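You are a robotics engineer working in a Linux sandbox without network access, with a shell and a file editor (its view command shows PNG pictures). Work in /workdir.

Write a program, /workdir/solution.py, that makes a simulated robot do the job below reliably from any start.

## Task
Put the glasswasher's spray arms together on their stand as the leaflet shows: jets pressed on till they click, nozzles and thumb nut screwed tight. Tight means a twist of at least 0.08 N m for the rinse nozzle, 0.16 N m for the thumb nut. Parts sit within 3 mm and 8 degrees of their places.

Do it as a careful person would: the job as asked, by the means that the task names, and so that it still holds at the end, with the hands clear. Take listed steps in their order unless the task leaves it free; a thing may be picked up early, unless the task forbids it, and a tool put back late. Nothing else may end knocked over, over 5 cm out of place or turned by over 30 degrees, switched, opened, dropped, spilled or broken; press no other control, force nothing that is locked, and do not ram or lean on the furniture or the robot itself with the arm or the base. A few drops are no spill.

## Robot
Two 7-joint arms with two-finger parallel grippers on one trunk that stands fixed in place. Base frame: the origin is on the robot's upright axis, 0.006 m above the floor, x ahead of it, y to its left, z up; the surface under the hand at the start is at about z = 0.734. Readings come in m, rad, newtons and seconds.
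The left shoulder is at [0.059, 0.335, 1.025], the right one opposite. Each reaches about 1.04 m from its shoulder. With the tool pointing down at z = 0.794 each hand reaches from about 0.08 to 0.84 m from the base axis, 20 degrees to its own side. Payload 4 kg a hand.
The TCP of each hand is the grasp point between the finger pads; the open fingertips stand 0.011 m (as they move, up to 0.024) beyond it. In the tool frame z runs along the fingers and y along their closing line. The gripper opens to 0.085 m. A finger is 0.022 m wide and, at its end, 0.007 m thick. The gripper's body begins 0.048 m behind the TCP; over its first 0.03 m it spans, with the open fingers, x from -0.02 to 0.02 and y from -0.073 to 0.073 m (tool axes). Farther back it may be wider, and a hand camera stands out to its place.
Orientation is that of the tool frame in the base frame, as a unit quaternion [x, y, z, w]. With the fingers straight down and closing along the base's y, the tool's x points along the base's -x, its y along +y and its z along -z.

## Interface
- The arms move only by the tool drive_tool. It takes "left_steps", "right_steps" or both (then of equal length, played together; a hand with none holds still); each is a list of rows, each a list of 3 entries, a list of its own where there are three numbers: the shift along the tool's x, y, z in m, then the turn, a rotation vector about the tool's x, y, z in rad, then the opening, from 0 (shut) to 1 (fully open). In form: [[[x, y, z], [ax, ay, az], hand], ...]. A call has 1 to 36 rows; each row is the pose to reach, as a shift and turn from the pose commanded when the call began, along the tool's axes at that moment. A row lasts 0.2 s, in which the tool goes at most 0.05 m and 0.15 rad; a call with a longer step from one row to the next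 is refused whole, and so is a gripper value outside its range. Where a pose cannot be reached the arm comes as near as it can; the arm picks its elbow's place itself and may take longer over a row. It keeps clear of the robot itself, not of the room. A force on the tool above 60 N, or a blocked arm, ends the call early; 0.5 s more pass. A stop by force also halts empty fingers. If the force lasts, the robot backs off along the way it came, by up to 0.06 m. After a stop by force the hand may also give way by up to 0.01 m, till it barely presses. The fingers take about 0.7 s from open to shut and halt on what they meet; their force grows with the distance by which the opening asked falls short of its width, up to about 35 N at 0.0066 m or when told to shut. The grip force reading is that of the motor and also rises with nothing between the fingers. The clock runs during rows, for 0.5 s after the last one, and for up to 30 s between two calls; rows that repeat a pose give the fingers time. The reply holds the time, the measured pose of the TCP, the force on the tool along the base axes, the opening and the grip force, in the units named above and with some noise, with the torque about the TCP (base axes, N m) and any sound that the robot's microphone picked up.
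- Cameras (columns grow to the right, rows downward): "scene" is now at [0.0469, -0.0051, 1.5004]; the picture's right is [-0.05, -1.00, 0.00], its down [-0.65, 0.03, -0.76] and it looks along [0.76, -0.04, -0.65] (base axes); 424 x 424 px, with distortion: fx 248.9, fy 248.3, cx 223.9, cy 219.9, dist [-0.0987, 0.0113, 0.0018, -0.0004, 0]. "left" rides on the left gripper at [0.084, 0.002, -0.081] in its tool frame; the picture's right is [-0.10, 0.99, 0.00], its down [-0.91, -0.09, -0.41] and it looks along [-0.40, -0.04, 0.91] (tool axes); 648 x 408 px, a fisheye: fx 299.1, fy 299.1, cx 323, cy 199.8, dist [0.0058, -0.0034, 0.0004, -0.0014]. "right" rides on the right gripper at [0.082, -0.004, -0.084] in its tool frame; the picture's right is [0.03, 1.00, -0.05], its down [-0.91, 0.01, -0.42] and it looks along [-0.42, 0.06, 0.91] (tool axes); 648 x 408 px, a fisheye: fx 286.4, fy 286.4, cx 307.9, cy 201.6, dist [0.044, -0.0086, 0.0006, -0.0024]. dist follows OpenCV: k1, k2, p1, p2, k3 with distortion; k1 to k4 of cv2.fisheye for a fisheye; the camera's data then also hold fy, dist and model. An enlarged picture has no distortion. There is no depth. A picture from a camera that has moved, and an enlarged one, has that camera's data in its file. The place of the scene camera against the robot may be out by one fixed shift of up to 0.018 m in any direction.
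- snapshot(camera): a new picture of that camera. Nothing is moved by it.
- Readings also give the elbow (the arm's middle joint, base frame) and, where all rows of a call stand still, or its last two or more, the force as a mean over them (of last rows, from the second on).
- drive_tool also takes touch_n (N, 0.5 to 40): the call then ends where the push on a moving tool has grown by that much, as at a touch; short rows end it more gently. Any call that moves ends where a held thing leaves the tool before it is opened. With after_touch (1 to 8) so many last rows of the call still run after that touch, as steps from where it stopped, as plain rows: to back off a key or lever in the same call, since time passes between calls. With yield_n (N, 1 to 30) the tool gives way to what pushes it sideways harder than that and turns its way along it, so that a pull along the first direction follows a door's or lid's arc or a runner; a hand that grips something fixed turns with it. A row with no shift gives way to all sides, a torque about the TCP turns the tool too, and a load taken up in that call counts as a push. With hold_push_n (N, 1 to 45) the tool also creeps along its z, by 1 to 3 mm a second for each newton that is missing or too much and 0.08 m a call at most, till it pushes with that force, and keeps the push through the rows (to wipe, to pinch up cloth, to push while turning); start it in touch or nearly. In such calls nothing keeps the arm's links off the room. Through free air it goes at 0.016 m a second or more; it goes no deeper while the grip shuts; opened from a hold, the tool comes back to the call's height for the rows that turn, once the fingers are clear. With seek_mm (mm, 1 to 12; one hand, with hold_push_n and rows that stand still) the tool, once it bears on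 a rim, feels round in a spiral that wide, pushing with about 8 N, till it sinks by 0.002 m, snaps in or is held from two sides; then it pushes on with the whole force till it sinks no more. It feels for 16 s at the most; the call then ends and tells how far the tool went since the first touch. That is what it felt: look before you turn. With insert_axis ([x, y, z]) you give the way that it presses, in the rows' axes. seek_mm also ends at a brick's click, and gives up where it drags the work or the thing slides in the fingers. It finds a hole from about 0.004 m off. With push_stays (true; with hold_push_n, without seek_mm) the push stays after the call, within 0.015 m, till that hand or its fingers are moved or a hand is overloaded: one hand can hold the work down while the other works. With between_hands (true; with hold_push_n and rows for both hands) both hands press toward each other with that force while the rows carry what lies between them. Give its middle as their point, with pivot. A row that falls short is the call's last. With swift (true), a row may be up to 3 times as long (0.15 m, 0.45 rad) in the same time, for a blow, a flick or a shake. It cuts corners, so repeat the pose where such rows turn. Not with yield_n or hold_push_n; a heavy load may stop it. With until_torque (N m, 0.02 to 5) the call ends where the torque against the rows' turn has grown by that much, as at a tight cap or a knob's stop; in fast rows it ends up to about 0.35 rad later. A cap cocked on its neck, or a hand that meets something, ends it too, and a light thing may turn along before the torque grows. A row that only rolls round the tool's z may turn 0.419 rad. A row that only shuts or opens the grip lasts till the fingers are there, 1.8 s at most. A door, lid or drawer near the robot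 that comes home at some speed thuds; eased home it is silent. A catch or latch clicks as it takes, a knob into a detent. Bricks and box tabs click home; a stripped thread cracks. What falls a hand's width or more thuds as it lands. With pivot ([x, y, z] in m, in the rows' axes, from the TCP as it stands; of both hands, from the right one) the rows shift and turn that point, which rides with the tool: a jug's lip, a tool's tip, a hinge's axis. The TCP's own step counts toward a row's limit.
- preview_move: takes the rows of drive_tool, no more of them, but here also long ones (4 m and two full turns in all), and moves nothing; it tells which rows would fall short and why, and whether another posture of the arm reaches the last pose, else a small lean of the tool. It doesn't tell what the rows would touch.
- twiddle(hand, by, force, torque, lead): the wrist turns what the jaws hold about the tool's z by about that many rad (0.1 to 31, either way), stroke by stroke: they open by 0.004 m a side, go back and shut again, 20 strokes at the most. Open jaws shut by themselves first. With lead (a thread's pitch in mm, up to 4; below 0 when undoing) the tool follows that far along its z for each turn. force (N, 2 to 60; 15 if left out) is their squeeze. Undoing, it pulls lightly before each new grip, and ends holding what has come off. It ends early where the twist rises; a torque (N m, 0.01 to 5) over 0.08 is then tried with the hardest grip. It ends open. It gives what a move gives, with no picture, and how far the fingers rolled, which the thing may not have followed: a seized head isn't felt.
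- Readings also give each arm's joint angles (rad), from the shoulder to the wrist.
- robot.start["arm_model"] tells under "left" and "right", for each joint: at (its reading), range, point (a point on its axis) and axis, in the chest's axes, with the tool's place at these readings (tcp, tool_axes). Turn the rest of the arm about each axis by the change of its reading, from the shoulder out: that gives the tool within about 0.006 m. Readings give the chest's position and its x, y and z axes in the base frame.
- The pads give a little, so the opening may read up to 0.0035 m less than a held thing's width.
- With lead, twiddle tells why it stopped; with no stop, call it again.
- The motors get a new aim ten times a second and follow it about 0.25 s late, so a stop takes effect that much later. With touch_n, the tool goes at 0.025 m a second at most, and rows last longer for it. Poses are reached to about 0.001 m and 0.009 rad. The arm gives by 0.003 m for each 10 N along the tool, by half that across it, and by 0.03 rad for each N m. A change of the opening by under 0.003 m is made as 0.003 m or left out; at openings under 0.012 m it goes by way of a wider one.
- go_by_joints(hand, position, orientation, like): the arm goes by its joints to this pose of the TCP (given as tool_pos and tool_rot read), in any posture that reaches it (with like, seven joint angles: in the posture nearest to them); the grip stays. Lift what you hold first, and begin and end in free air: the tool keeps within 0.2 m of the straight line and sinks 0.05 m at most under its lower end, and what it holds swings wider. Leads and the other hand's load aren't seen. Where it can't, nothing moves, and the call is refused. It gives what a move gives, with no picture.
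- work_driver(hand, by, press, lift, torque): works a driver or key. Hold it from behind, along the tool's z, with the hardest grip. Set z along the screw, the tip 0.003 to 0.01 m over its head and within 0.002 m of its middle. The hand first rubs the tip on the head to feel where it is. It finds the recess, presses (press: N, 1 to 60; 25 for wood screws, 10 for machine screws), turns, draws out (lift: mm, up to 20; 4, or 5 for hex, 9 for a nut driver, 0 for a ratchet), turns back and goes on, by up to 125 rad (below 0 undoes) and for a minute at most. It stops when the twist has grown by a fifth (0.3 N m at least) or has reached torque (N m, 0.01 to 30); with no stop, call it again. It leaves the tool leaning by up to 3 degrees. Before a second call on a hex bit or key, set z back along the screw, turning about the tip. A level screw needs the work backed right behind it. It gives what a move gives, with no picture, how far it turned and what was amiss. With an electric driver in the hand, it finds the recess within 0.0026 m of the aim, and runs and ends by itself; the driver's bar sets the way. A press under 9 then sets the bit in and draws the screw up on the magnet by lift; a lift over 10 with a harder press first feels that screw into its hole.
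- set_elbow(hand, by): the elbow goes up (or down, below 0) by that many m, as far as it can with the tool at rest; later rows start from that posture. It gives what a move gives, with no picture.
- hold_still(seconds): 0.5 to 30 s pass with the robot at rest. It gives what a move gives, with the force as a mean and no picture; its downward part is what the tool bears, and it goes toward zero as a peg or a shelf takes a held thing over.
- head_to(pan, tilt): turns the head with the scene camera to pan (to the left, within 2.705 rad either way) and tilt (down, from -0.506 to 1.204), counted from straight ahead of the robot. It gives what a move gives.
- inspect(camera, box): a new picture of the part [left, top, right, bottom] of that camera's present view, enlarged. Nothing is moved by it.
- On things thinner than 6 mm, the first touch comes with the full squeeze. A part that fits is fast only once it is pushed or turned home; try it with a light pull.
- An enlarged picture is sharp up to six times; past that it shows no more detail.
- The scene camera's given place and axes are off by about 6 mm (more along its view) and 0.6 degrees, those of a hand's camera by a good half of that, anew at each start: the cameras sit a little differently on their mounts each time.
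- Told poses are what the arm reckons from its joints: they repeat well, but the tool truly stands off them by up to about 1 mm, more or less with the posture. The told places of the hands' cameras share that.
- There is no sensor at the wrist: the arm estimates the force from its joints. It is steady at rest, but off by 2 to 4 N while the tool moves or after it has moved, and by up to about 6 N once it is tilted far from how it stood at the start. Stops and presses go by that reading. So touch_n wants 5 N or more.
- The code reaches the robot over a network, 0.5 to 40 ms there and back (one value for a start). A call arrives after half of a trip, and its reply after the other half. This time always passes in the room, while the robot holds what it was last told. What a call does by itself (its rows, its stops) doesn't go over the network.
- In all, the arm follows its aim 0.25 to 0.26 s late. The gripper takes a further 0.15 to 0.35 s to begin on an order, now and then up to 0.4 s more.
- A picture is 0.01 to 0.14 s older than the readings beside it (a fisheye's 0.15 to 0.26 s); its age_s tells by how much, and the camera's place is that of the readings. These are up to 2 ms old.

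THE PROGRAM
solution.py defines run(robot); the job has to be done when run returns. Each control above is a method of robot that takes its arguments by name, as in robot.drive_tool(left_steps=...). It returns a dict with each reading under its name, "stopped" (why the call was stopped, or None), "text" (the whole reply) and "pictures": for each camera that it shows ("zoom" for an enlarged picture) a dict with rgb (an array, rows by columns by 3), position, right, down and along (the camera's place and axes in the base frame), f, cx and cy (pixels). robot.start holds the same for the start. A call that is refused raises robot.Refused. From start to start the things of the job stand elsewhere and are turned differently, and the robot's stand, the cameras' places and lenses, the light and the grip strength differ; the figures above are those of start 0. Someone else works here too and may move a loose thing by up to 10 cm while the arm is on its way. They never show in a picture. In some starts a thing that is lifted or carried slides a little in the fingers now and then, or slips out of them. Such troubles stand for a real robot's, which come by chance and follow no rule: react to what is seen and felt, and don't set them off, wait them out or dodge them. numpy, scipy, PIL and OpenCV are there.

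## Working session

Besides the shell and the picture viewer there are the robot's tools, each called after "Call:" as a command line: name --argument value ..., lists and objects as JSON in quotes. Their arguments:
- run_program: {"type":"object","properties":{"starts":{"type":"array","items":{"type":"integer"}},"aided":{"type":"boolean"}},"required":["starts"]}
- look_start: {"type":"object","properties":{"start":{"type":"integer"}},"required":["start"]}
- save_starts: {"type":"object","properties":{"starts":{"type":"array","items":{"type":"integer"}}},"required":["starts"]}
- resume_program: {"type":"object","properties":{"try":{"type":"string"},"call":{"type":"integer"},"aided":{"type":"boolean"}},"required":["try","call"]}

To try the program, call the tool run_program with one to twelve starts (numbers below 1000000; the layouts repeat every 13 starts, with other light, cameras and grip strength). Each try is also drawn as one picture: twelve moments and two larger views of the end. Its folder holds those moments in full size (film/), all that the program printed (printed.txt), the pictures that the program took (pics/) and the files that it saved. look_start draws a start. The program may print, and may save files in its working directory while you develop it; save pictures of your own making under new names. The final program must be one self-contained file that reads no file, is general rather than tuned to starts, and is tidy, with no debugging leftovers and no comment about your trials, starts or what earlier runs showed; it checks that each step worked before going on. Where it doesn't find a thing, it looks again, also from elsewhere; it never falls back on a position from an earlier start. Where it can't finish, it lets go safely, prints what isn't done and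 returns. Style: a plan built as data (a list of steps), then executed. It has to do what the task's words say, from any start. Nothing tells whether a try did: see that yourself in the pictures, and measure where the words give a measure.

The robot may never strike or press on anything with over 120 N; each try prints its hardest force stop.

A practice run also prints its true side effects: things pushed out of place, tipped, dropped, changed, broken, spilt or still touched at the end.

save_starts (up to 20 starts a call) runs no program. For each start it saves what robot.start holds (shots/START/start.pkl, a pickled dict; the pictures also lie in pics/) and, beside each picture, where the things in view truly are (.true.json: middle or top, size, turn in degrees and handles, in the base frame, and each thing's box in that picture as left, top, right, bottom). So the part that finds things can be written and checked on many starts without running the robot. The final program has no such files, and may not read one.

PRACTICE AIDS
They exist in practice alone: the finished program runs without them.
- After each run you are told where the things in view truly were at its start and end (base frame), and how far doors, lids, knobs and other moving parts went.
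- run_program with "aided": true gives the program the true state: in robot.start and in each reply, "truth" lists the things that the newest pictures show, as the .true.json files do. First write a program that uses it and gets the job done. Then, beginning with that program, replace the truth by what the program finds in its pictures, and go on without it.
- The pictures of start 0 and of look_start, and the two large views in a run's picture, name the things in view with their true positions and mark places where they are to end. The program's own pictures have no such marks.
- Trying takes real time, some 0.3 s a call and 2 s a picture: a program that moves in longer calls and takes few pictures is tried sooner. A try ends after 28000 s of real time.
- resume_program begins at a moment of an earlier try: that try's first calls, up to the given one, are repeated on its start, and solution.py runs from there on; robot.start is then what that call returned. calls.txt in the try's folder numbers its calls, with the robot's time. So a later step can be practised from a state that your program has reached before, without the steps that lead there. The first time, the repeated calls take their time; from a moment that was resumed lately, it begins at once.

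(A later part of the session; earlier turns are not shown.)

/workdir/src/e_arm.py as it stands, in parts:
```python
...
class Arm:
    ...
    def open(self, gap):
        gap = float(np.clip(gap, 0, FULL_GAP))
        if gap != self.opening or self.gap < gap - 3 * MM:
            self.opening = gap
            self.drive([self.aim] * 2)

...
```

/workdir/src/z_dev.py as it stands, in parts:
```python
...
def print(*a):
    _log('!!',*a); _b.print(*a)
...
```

```bash
cd /workdir && cat src/z_dev.py tmp/x.py tmp/lg.sh tmp/last.sh tmp/ed.py tmp/replay.py
```

```text
# ================= development harness =================
import builtins as _b, pickle as _pk, time as _tm, traceback as _tb, sys as _sys, base64 as _b64, zlib as _zl
np.set_printoptions(precision=4,suppress=True,linewidth=200)
_D=dict(n=0,truth={},rec=[],log=None,job=None,t=0,fresh=[])
_NAMES={'stand':'spindle stand','bush':'bearing bush','sleeve':'spacer sleeve','nut':'thumb nut','jet':'wash jet','nozzle':'rinse nozzle','wash arm':'wash arm','rinse arm':'rinse arm'}
def _log(*a):
    if _D['log']: _b.print(*a,file=_D['log'],flush=True)
def print(*a):
    _log('!!',*a); _b.print(*a)
def _r(v,k=1,n=1): return '['+' '.join(f'{x*k:.{n}f}' for x in np.ravel(v))+']'
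class _Rec:
    def __init__(s,robot): s._r=robot; s.start=robot.start; s.Refused=robot.Refused; s._keep('start',{},robot.start)
    def _keep(s,name,kw,r):
        e={k:v for k,v in r.items() if k not in('pictures','text')}
        e['pictures']={c:{k:(v if k!='rgb' else None) for k,v in p.items()} for c,p in (r.get('pictures') or {}).items()}
        _D['rec'].append((name,kw,e))
        if r.get('truth'): _D['fresh']=r['truth']
    def __getattr__(s,name):
        def f(**kw):
            _D['n']+=1
            try: r=getattr(s._r,name)(**kw)
            except s.Refused as e:
                _log(f' #{_D["n"]} {name} REFUSED {e}'); _D['rec'].append((name,kw,str(e))); raise
            s._keep(name,kw,r)
            if 't' in r:
                _D['t']=r['t']; h=kw.get('hand') or ('left' if 'left_steps' in kw else 'right')
                opt={k:v for k,v in kw.items() if k not in('left_steps','right_steps','hand','position','orientation','like')}
                ex={k:r[k] for k in('heard','fingers rolled','strokes') if r.get(k) is not None}
                q=r[h+'_joint angles']
                _log(f' #{_D["n"]} {name[:5]} {h[0]} n={len(kw.get(h+"_steps",[]))} t={r["t"]:.0f} p={_r(r[h+"_tool_pos"],1000)} F={_r(r[h+"_contact_force"],1,0)} gap={r[h+"_finger_gap"]*1000:.1f} q3={q[2]:.2f} q4={q[3]:.2f} q7={q[6]:.1f}',opt or '',ex or '',str(r['stopped'] or '')[:90])
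            else: _log(f' #{_D["n"]} {name}',kw.get('box',''))
            return r
        return f
def _vs(thing):
    c=[t for t in _D['fresh'] if t['name']==_NAMES[thing.kind.name]]
    if not c: return ''
    h={'wash arm':27/24,'rinse arm':22/20}.get(thing.kind.name,1)*thing.kind.height
    m=thing.pose@(h/2*Z); t=min(c,key=lambda t:norm(np.array(t['centre'])-m))
    y='' if thing.kind.round else f' yaw {np.degrees(wrap(thing.pose.yaw-np.radians(t["yaw"]),np.pi)):.1f}'
    return f'{thing.kind.name} err{_r(m-t["centre"],1000)}{y} tilt {np.degrees(np.arccos(min(1,thing.pose.R[2,2]))):.1f}/{t["tilt"]}'
def _after(cls,name,fn):
    old=getattr(cls,name)
    def new(self,*a,**k):
        r=old(self,*a,**k); _log('   ',name,fn(self,r,*a)); return r
    setattr(cls,name,new)
_search=search
def search(*a,**k):
    r=_search(*a,**k); who=_sys._getframe(1).f_code.co_name
    if who not in('candidates','<listcomp>'): _log('      search',who,_r([s for s,_ in r],1,2))
    return r
_after(Bench,'candidates',lambda s,r,v,core,shape,col,*a:f'{col} r={norm(core.edges[:,0,:2]).max()*1000:.0f} '+' '.join(f'{x:.2f}' for x,_ in r))
_after(Bench,'take_stock',lambda s,r,*a:' '.join((_vs(t) or t.kind.name).split(' tilt')[0].replace(' err','') for t in s.loose))
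_after(Bench,'check_loose',lambda s,r,p,*a:_vs(p))
_held=Bench.check_held
def _ch(s,p,v,*a):
    l=p.local; r=_held(s,p,v,*a); d=l.inverse@p.local
    _log('    check_held',f'{match([v],p.kind.shape,p.pose):.2f} d{_r(d@(p.kind.height/2*Z)-p.kind.height/2*Z,1000)} r{_r(np.degrees(turn_vector(d.R)))}',_vs(p)); return r
Bench.check_held=_ch
_after(Bench,'track',lambda s,r,*a:f'{_r(s.stand.pose.p,1000)} {np.degrees(s.stand.pose.yaw):.1f} '+'; '.join((f'rel {np.degrees(wrap(t.local.yaw,np.pi)):.1f} ' if t.parent else '')+_vs(t) for t in s.fitted.values() if not t.kind.round))
_after(Bench,'find_stand',lambda s,r,*a:r and _vs(s.stand))
_after(Bench,'sight',lambda s,r,t,p,*a:f'{_r(r,1000)} moved {_r(r-p,1000)}')
_after(Bench,'heights_on',lambda s,r,seat,*a:_r(r,1000)+(_vs(s.fitted[seat.name]) if seat.name in s.fitted else ''))
_after(Mover,'calibrate',lambda s,r,arm,name,*a:f'{arm.side} {name} {_r(arm.mount.R@arm.mount_error.p,1000)} {_r(np.degrees(turn_vector(arm.mount_error.R)),1,2)} size {s.bench.size*1000:.4f} table {s.bench.table:.4f}')
_after(Mover,'choose_grasp',lambda s,r,*a:f'{r[0].side} lean {math.acos(min(1,-(r[1]@r[2][0]).R[2,2])):.2f} at {_r(r[2][0].p,1000,0)} twist {r[0].twist(r[1]@r[2][0]):.2f}->{r[0].twist(r[3]@r[2][0]):.2f} stretch {r[0].stretch(r[1]@r[2][0]):.3f}->{r[0].stretch(r[3]@r[2][0]):.3f}')
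_after(Job,'outline_tray',lambda s,r,arm,i:f'{_r(s.bench.trays[i].mean(0),1000,0)} {_r(norm(np.diff(s.bench.trays[i],axis=0))[:2],1000,0)}')
def _state(job):
    b=job.bench; P=lambda p:p and (p.p,p.R)
    names={id(t):n for n,t in b.fitted.items()}
    return dict(arms=[(P(a.mount_error),a.calibrated,a.opening,a.parked,a.rest,a.joint_points,a.joint_axes,P(a.rest_pose),P(a.mount)) for a in job.arms],ahead=job.ahead,
        bench=(b.table,b.size,b.measured,b.trays,P(b.stand_began)),loose=[(t.kind.name,P(t.pose)) for t in b.loose],
        fitted=[(n,t.kind.name,P(t.local),names.get(id(t.parent))) for n,t in b.fitted.items()])
def _restore(job,s):
    b=job.bench; Q=lambda p:p and Pose(*p); job.ahead=s['ahead']
    for a,v in zip(job.arms,s['arms']):
        a.mount_error,a.calibrated,a.opening,a.parked,a.rest,a.joint_points,a.joint_axes,a.rest_pose,a.mount=Q(v[0]),*v[1:7],Q(v[7]),Q(v[8])
    b.table,b.size,b.measured,b.trays,p=s['bench']; b.stand_began=Q(p); b.kit=make_kit(b.size)
    b.loose=[Thing(b.kit[k],Q(p)) for k,p in s['loose']]
    seats={x.name:x for st in PLAN for x in st.arguments if isinstance(x,Seat)}
    for n,k,p,par in s['fitted']:
        t=b.fitted[n]=Thing(b.kit[k],Q(p)); t.parent=b.fitted.get(par); t.seat=seats.get(n)
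_carry=carry_out
def carry_out(job,step):
    i=PLAN.index(step)
    if _RESUME and i<_RESUME[0]: return True
    if _RESUME and i==_RESUME[0]: _restore(job,_pk.loads(_zl.decompress(_b64.b64decode(_RESUME[1]))))
    if _STOP is not None and i>=_STOP: raise KeyboardInterrupt
    _D['job']=job; _D.setdefault('states',{})[i]=(_D['n'],_state(job))
    _log(f'== {i} {step.words}  (call {_D["n"]}, t {_D["t"]:.0f}, cpu {_tm.process_time():.0f}, wall {_tm.time()-_D["t0"]:.0f})')
    return _carry(job,step)
_run=run
def run(robot,save=True):
    _D['log']=_D['log'] or open('log.txt','w'); _D['t0']=_tm.time()
    try: _run(_Rec(robot))
    except KeyboardInterrupt: pass
    except Exception: _log(_tb.format_exc()[-700:]); _b.print('CRASH')
    _log(f'== end (call {_D["n"]}, t {_D["t"]:.0f}, cpu {_tm.process_time():.0f}, wall {_tm.time()-_D["t0"]:.0f})')
    if save: _pk.dump(dict(rec=_D['rec'],states=_D.get('states'),resume=_RESUME),open('rec.pkl','wb'))
def _run(robot):
    job=Job(robot); _restore(job,_pk.loads(_zl.decompress(_b64.b64decode(_RESUME[1])))); b=job.bench
    for name,tn,par,n,A,pitch,trav in (('thumb nut','thumb nut','spindle stand',17,2.4,1.3,8),('nozzle 1','rinse nozzle','rinse arm',0,1.5,1,0)):
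        part=b.fitted[name]; width=2*part.kind.radius
        arm,pose=job.stand_over(part,[grip_pose(width,0.4,4*MM)],width+PLAY,A/2)
        job.close_in(arm,pose)
        axis=pose@grip_pose(width,0.4,4*MM).inverse.p
        def st(tag):
            r=job.link.readings; T=r['truth']
            nz=min((t for t in T if t['name']==tn),key=lambda t:norm(np.array(t['centre'])-axis)); ra=[t for t in T if t['name']==par][0]
            _log('X',tag,'Tz %.2f'%arm.reading('ft_torque')[2],'F',_r(arm.reading('contact_force'),1,1),'hand %.0f'%np.degrees(wrap(pose.yaw-arm.pose.yaw)),'part',(nz['yaw']-ra['yaw'])%360,_r(nz['centre'],1000,0),nz['tilt'],'par',ra['yaw'],'gap %.1f'%(arm.gap*1000),arm.reading("gripper_force"),str(r['stopped'] or '')[:16],r.get('heard') or '')
        done=0
        def at(a): return pose.turned(-a*Z,axis)+-min((done+a)/2/math.pi*MM*pitch,trav*MM)*Z
        for k in range(n):
            arm.open(0.951*width-1.8*MM)
            s=arm.drive([at(a) for a in np.linspace(0,A,18)[1:]]+[at(A)]); st(f'turn{k}') if k>11 or k<2 else 0
            arm.open(width+8*MM)
            back=[at(x) for x in np.linspace(A,0,18)]; done+=A
            arm.drive(back[1:])
        for under in (1.8,4,20,20):
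            arm.open(0.951*width-under*MM)
            arm.drive([at(a) for a in np.linspace(0,0.7,7)[1:]]); st(f'under{under}')
            arm.open(width+8*MM); st('open')
            arm.drive([at(x) for x in np.linspace(.7,0,7)][1:])
        for i in range(8):
            arm.open(0); sg=1
            arm.drive([at(a) for a in (.04,.08,.12,.16)],until_torque=0.25 if n else 0.18); st('proof')
            arm.open(width+8*MM); arm.glide(at(0))
        st('end'); arm.lift(.04)
#!/bin/bash
# lg.sh [run prefix] from-step to-step [all]
d=$(ls -d /workdir/runs/$1* | tail -1)
awk -v a=$2 -v b=${3:-99} '/^== /{s=($2=="end")?s:$2} s>=a&&s<=b' $d/log.txt | if [ -z "$4" ]; then grep -v "^ #[0-9]* \(drive\|go_by\|inspect\|snapshot\)[^{]*$"; else cat; fi | sed 's/stopped in row/stop/; s/(\(left\|right\) hand)//; s/the force on the tool changed by as much as was asked.*/touch/; s/  */ /g' | cut -c1-200
#!/bin/bash
ls -d /workdir/runs/* | tail -1
def ed(f,*pairs):
    f='/workdir/src/'+f; s=open(f).read()
    for a,b in zip(pairs[::2],pairs[1::2]):
        assert s.count(a)==1,(f,s.count(a),a); s=s.replace(a,b)
    open(f,'w').write(s)
def fn(f,name,new):
    """replace a def (any indent) by new text"""
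    import re
    f='/workdir/src/'+f; L=open(f).read().split('\n')
    i=[k for k,l in enumerate(L) if re.match(r'\s*def '+name+r'\(',l)]; assert len(i)==1,(name,i); i=i[0]
    ind=len(L[i])-len(L[i].lstrip()); j=i+1
    while j<len(L) and (not L[j].strip() or len(L[j])-len(L[j].lstrip())>ind): j+=1
    while not L[j-1].strip(): j-=1
    L[i:j]=new.strip('\n').split('\n') if new.strip() else []
    if not new.strip():
        while i<len(L) and not L[i].strip() and not L[i-1].strip() and (ind or not L[i-2].strip()): del L[i]
    open(f,'w').write('\n'.join(L))
"""exec after setting RUN; gives replay(hooks) which reruns the current src on recorded replies"""
exec(open('/workdir/tmp/dev.py').read())
exec(compile(open('/workdir/src/z_dev.py').read(),'z_dev','exec'))
import builtins,io,os
print=builtins.print
from PIL import Image
class Done(BaseException): pass
class Fake:
    class Refused(Exception): pass
    def __init__(s,run,skip=0):
        s.d=sorted(glob.glob(f'/workdir/runs/{run}*'))[-1]; s.data=pickle.load(open(s.d+'/rec.pkl','rb')); s.rec=s.data['rec']
        files=sorted(glob.glob(s.d+'/pics/*.png'),key=lambda f:int(os.path.basename(f).split('_')[0])); s.files={}
        n0=len(s.rec[0][2]['pictures']); 
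        for f in files[:n0]: s.files[0,f.split('_')[-1][:-4]]=f
        it=iter(files[n0:])
        for i,(n,kw,e) in enumerate(s.rec):
            if i and not isinstance(e,str):
                for c in e['pictures']: s.files[i,c]=next(it,None)
        s.start=s.get(0); s.i=0
    def get(s,i):
        e=dict(s.rec[i][2]); e['pictures']={c:dict(p,rgb=np.array(Image.open(s.files[i,c]).convert('RGB'))) for c,p in e['pictures'].items()}; return e
    def __getattr__(s,name):
        def f(**kw):
            s.i+=1
            if s.i>=len(s.rec) or s.rec[s.i][0]!=name: print('replay diverges at',s.i,name,s.i<len(s.rec) and s.rec[s.i][0]); raise Done
            if isinstance(s.rec[s.i][2],str): raise s.Refused(s.rec[s.i][2])
            return s.get(s.i)
        return f
def job_at(run,step):
    f=Fake(run); r=_Rec(f); job=Job(r); n,st=f.data['states'][step]; _restore(job,st); f.i=_D['n']=n
    job.link.readings=[e for _,_,e in f.rec[:n+1] if not isinstance(e,str) and 't' in e][-1]; job.fake=f
    return job
CALLS=[]
_s2=search
def search(views,shape,*a,**k):
    r=_s2(views,shape,*a,**k); CALLS.append(dict(n=_D['n'],who=sys._getframe(1).f_code.co_name,views=views,shape=shape,a=a,k=k,r=r)); return r
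def replay(run,step,last=None,log=False):
    job=job_at(run,step); _D['log']=sys.stdout if log else None
    try:
        for i in range(step,(last or step)+1): _carry(job,PLAN[i])
    except (Done,RuntimeError): pass
    return job
def show(calls,cols=3,size=500,k=1,up=2):
    mont([draw(v,[(c['shape'],p) for _,p in c['r'][:k]],up=up) for c in calls for v in c['views']],cols,size,'/workdir/tmp/a.png')
```

```bash
cd /workdir && ls runs | tail -5; grep "^X" runs/027*/log.txt | cut -c1-140 | head -24; grep "^X" runs/026*/log.txt | cut -c1-140 | head -30; tail -1 runs/027*/log.txt; head -3 runs/027*/log.txt | cut -c1-100; python3 -c "
import pickle,glob
D=pickle.load(open(glob.glob('runs/027*')[0]+'/rec.pkl','rb'))
ks=set()
for n,k,e in D['rec']:
    if not isinstance(e,str): ks|=set(e)
print(sorted(ks))"
```

```text
023_start0
024_start0
025_start0
026_start0
027_start0
X turn0 Tz -0.03 F [0.2 -0.3 0.0] hand 138 part 161.0 [602 -93 884] 0 par -71.0 gap 35.9 20.8  
X turn1 Tz 0.02 F [0.0 -1.1 0.8] hand 137 part 24.0 [602 -93 884] 0 par -71.0 gap 35.6 19.9  
X turn12 Tz 0.08 F [3.7 -2.0 0.4] hand 138 part 311.0 [602 -93 878] 0 par -71.0 gap 35.9 20.1  
X turn13 Tz -0.01 F [1.2 -0.2 2.4] hand 138 part 173.0 [602 -93 878] 0 par -71.0 gap 35.6 20.3  
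X turn14 Tz 0.01 F [0.9 -0.2 4.9] hand 137 part 36.0 [602 -93 877] 0 par -71.0 gap 35.6 20.2  
X turn15 Tz 0.13 F [3.2 -0.4 1.5] hand 137 part 259.0 [602 -93 877] 0 par -71.0 gap 35.9 20.0  
X turn16 Tz 0.11 F [-0.8 1.3 3.7] hand 137 part 230.0 [602 -93 876] 0 par -71.0 gap 35.9 18.9  
X under1.8 Tz 0.14 F [1.8 -0.5 2.1] hand 39 part 230.0 [602 -93 876] 0 par -71.0 gap 35.9 20.8  
X open Tz -0.14 F [-0.6 0.2 1.9] hand 40 part 230.0 [602 -93 876] 0 par -71.0 gap 44.8 0.1  
X under4 Tz 0.25 F [2.0 0.1 2.2] hand 40 part 230.0 [602 -93 876] 0 par -71.0 gap 35.9 19.9  
X open Tz -0.25 F [-1.5 1.1 2.1] hand 40 part 230.0 [602 -93 876] 0 par -71.0 gap 44.8 0.0  
X under20 Tz 0.60 F [4.3 0.5 3.3] hand 39 part 230.0 [602 -93 876] 0 par -71.0 gap 35.9 34.9  
X open Tz -0.17 F [0.0 0.5 3.3] hand 39 part 230.0 [602 -93 876] 0 par -71.0 gap 44.3 0.0  
X under20 Tz 0.90 F [3.6 -1.5 2.8] hand 38 part 230.0 [602 -93 876] 0 par -71.0 gap 35.9 35.0  
X open Tz -0.14 F [1.4 -0.1 3.6] hand 40 part 230.0 [602 -93 876] 0 par -71.0 gap 44.3 0.0  
X proof Tz -0.22 F [2.1 0.4 2.2] hand 0 part 230.0 [602 -93 876] 0 par -71.0 gap 35.1 34.7 stopped in row 2 
X proof Tz -0.41 F [1.0 0.5 1.7] hand 0 part 230.0 [602 -93 876] 0 par -71.0 gap 35.1 34.4 stopped in row 2 
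X proof Tz -0.21 F [1.6 0.9 1.5] hand 0 part 230.0 [602 -93 876] 0 par -71.0 gap 35.1 35.2 stopped in row 2 
X proof Tz -0.24 F [0.7 0.0 1.9] hand 0 part 230.0 [602 -93 876] 0 par -71.0 gap 35.1 34.3 stopped in row 2 
X proof Tz -0.32 F [0.7 0.7 1.1] hand 0 part 230.0 [602 -93 876] 0 par -71.0 gap 35.1 34.8 stopped in row 2 
X proof Tz -0.15 F [-0.3 0.7 1.1] hand -0 part 230.0 [602 -93 876] 0 par -71.0 gap 35.1 34.4 stopped in row 2 
X proof Tz -0.16 F [-0.4 1.1 1.5] hand 0 part 230.0 [602 -93 876] 0 par -71.0 gap 35.1 34.2 stopped in row 2 
X proof Tz -0.13 F [-0.4 0.3 1.5] hand 0 part 230.0 [602 -93 876] 0 par -71.0 gap 35.1 34.8 stopped in row 2 
X end Tz -0.09 F [-0.3 0.3 1.5] hand 0 part 230.0 [602 -93 876] 0 par -71.0 gap 44.3 0.1  
X turn0 T [0.18 0.16 0.10] F [1.1 -0.8 3.0] hand 86 noz 28.0 [696 -59 858] 0 arm 20.0 gap 21.9  
X open T [0.24 -0.05 0.19] F [-0.4 -1.2 1.6] hand 86 noz 28.0 [696 -59 858] 0 arm 20.0 gap 30.0  
X turn1 T [0.20 -0.07 0.02] F [0.5 -0.1 3.6] hand 86 noz 302.0 [696 -58 858] 0 arm 20.0 gap 22.4  
X open T [0.14 -0.01 -0.12] F [-0.8 -0.5 1.6] hand 86 noz 302.0 [696 -58 858] 0 arm 20.0 gap 30.0  
X turn2 T [0.27 0.06 0.07] F [-0.1 -1.7 3.6] hand 86 noz 215.0 [697 -59 857] 1 arm 20.0 gap 22.4  
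X open T [0.18 -0.15 0.04] F [-0.8 -1.3 1.9] hand 86 noz 215.0 [697 -59 858] 0 arm 20.0 gap 30.0  
X turn3 T [0.17 0.01 0.13] F [-0.3 -0.1 1.8] hand 86 noz 129.0 [696 -59 857] 0 arm 20.0 gap 22.4  
X open T [0.26 0.10 0.01] F [-0.9 -1.2 1.1] hand 86 noz 129.0 [696 -59 857] 0 arm 20.0 gap 30.0  
X turn4 T [0.07 -0.13 0.05] F [-2.0 -0.5 2.1] hand 86 noz 44.0 [697 -61 857] 0 arm 19.0 gap 21.9  
X open T [0.08 -0.17 0.15] F [-2.2 -0.5 1.9] hand 86 noz 43.0 [697 -60 857] 0 arm 19.0 gap 30.0  
X turn5 T [0.20 -0.15 0.10] F [0.0 -0.5 2.3] hand 86 noz 318.0 [696 -59 856] 0 arm 20.0 gap 21.9  
X open T [0.13 -0.11 0.09] F [-1.7 -1.0 1.5] hand 86 noz 318.0 [696 -59 856] 0 arm 20.0 gap 30.8  
X turn6 T [0.06 0.00 0.04] F [0.8 -0.1 2.8] hand 86 noz 231.0 [696 -59 856] 0 arm 20.0 gap 21.6  
X open T [-0.04 -0.05 0.10] F [-0.8 -0.6 1.0] hand 86 noz 231.0 [696 -59 856] 0 arm 20.0 gap 30.8  
X turn7 T [-0.01 -0.12 -0.05] F [-0.5 -0.8 2.7] hand 86 noz 145.0 [696 -59 855] 1 arm 20.0 gap 21.9  
X open T [0.12 -0.04 0.08] F [-0.4 -1.1 1.4] hand 86 noz 145.0 [697 -60 856] 0 arm 19.0 gap 30.8  
X turn8 T [0.22 -0.14 -0.04] F [-0.2 -0.7 3.1] hand 86 noz 58.0 [696 -59 856] 0 arm 20.0 gap 21.9  
X open T [0.25 -0.19 -0.03] F [-1.0 -1.0 2.0] hand 86 noz 58.0 [696 -59 856] 0 arm 20.0 gap 30.8  
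X turn9 T [0.41 -0.11 0.08] F [-0.9 -2.0 2.7] hand 86 noz 332.0 [697 -59 855] 0 arm 20.0 gap 22.4  
X open T [0.43 -0.19 0.12] F [-1.4 -2.1 1.1] hand 86 noz 332.0 [697 -59 855] 0 arm 20.0 gap 30.0  
X turn10 T [0.20 -0.21 0.08] F [-1.2 -0.4 1.5] hand 86 noz 245.0 [696 -59 855] 0 arm 20.0 gap 22.4  
X open T [0.19 -0.18 0.08] F [-1.9 -0.9 1.2] hand 86 noz 245.0 [696 -59 855] 0 arm 20.0 gap 30.0  
X shut11 20.3 T [-0.09 0.13 -0.14] F [0.6 0.1 2.4] hand -0 noz 246.0 [697 -60 855] 0 arm 19.0 gap 22.4  
X turn11 T [0.26 -0.04 -0.05] F [-0.2 -1.1 3.1] hand 86 noz 159.0 [697 -60 854] 0 arm 20.0 gap 22.4  
X open T [0.30 -0.13 0.12] F [-1.4 -1.7 1.0] hand 86 noz 160.0 [696 -60 855] 0 arm 19.0 gap 30.0  
X shut12 20.3 T [-0.21 -0.10 -0.18] F [-0.8 -0.3 2.3] hand -0 noz 160.0 [697 -60 855] 0 arm 19.0 gap 21.9  
X turn12 T [0.31 -0.02 0.24] F [-1.3 -3.0 1.4] hand 86 noz 99.0 [697 -59 854] 0 arm 19.0 gap 22.4  
X open T [0.40 -0.16 0.18] F [-1.0 -2.2 0.7] hand 86 noz 99.0 [697 -59 854] 0 arm 19.0 gap 30.0  
X shut13 20.4 T [-0.19 -0.01 -0.03] F [0.1 0.6 3.2] hand -1 noz 99.0 [697 -59 854] 0 arm 19.0 gap 21.9  
X turn13 T [0.43 -0.10 0.06] F [-0.8 -2.6 2.6] hand 86 noz 99.0 [697 -60 854] 0 arm 19.0 gap 22.4  
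== end (call 188, t 1338, cpu 5, wall 535)
 #1 snapshot 
 #2 snapshot 
 #3 drive r n=2 t=989 p=[599.1 -94.1 947.9] F=[-0 -0 2] gap=42.1 q3=0.02 q4=1.31 q7=-0.1   
['1.40 times; it has an f, cx and cy of its own', '1.53 times; it has an f, cx and cy of its own', '1.54 times; it has an f, cx and cy of its own', '4.07 times; it has an f, cx and cy of its own', '4.16 times; it has an f, cx and cy of its own', 'arm_model', 'chest axes', 'chest position', 'head pan, tilt', 'left_contact_force', 'left_elbow', 'left_finger_gap', 'left_ft_torque', 'left_gripper_force', 'left_joint angles', 'left_mean force', 'left_tool_pos', 'left_tool_rot', 'pictures', "right joints allow a turn about the tool's z of", 'right_contact_force', 'right_elbow', 'right_finger_gap', 'right_ft_torque', 'right_gripper_force', 'right_joint angles', 'right_mean force', 'right_tool_pos', 'right_tool_rot', 'stopped', 'stopped in row 2 (right hand)', 'stopped in row 3 (right hand)', 'stopped in row 4 (right hand)', 't', 'taken', 'truth']
```

```bash
cd /workdir && python3 -c "
import pickle,glob,numpy as np
np.set_printoptions(precision=2,suppress=True)
D=pickle.load(open(glob.glob('runs/026*')[0]+'/rec.pkl','rb'))
R=[(n,k,e) for n,k,e in D['rec'] if not isinstance(e,str) and 't' in e]
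u=np.array([np.cos(np.radians(20)),np.sin(np.radians(20)),0])*0.101
for a,b in zip(R,R[1:]):
    if a[2]['right_gripper_force']>10 and b[2]['right_gripper_force']<5:
        f=lambda e:np.array(e.get('right_mean force',e['right_contact_force']))
        try:
            d=f(a[2])-f(b[2])
        except Exception as ex:
            print(a[2].get('right_mean force')); break
        print(len(a[1].get('right_steps',[])),'right_mean force' in a[2],'right_mean force' in b[2],a[2]['right_gripper_force'],d,'tw %.2f'%np.cross(u,d)[2],'dTz %.2f'%(a[2]['right_ft_torque'][2]-b[2]['right_ft_torque'][2]))
" | head -50; ls runs/026*; tail -3 runs/026*/calls.txt | cut -c1-300
```

```text
12 False True 19.7 [0.86 0.15 1.15] tw -0.02 dTz -0.09
12 False True 20.5 [0.95 0.33 1.32] tw -0.00 dTz 0.14
12 False True 20.0 [ 0.3  -0.11  1.07] tw -0.02 dTz 0.03
12 False True 20.8 [0.49 0.73 0.56] tw 0.05 dTz 0.12
12 False True 20.5 [0.28 0.1  0.17] tw -0.00 dTz -0.10
12 False True 20.1 [1.19 0.4  0.6 ] tw -0.00 dTz 0.01
12 False True 20.5 [0.93 0.34 1.17] tw 0.00 dTz -0.06
12 False True 20.1 [-0.19  0.14  0.84] tw 0.02 dTz -0.13
12 False True 20.3 [0.51 0.29 0.92] tw 0.01 dTz -0.01
12 False True 20.2 [0.32 0.05 1.26] tw -0.01 dTz -0.04
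12 False True 20.5 [0.58 0.4  0.32] tw 0.02 dTz 0.00
12 False True 20.2 [0.84 0.49 1.49] tw 0.02 dTz -0.17
12 False True 20.9 [-0.25 -0.63  0.56] tw -0.05 dTz 0.06
12 False True 20.8 [ 0.52 -0.67  0.9 ] tw -0.08 dTz -0.03
12 False True 19.1 [ 0.74 -0.31  1.04] tw -0.05 dTz -0.02
12 False True 20.9 [ 0.06 -1.23 -0.08] tw -0.12 dTz 0.04
calls.txt
film
film.png
log.txt
pics
printed.txt
rec.pkl
solution.py
423 797.4 s drive_tool
424 798.7 s drive_tool
425 801.4 s drive_tool
```

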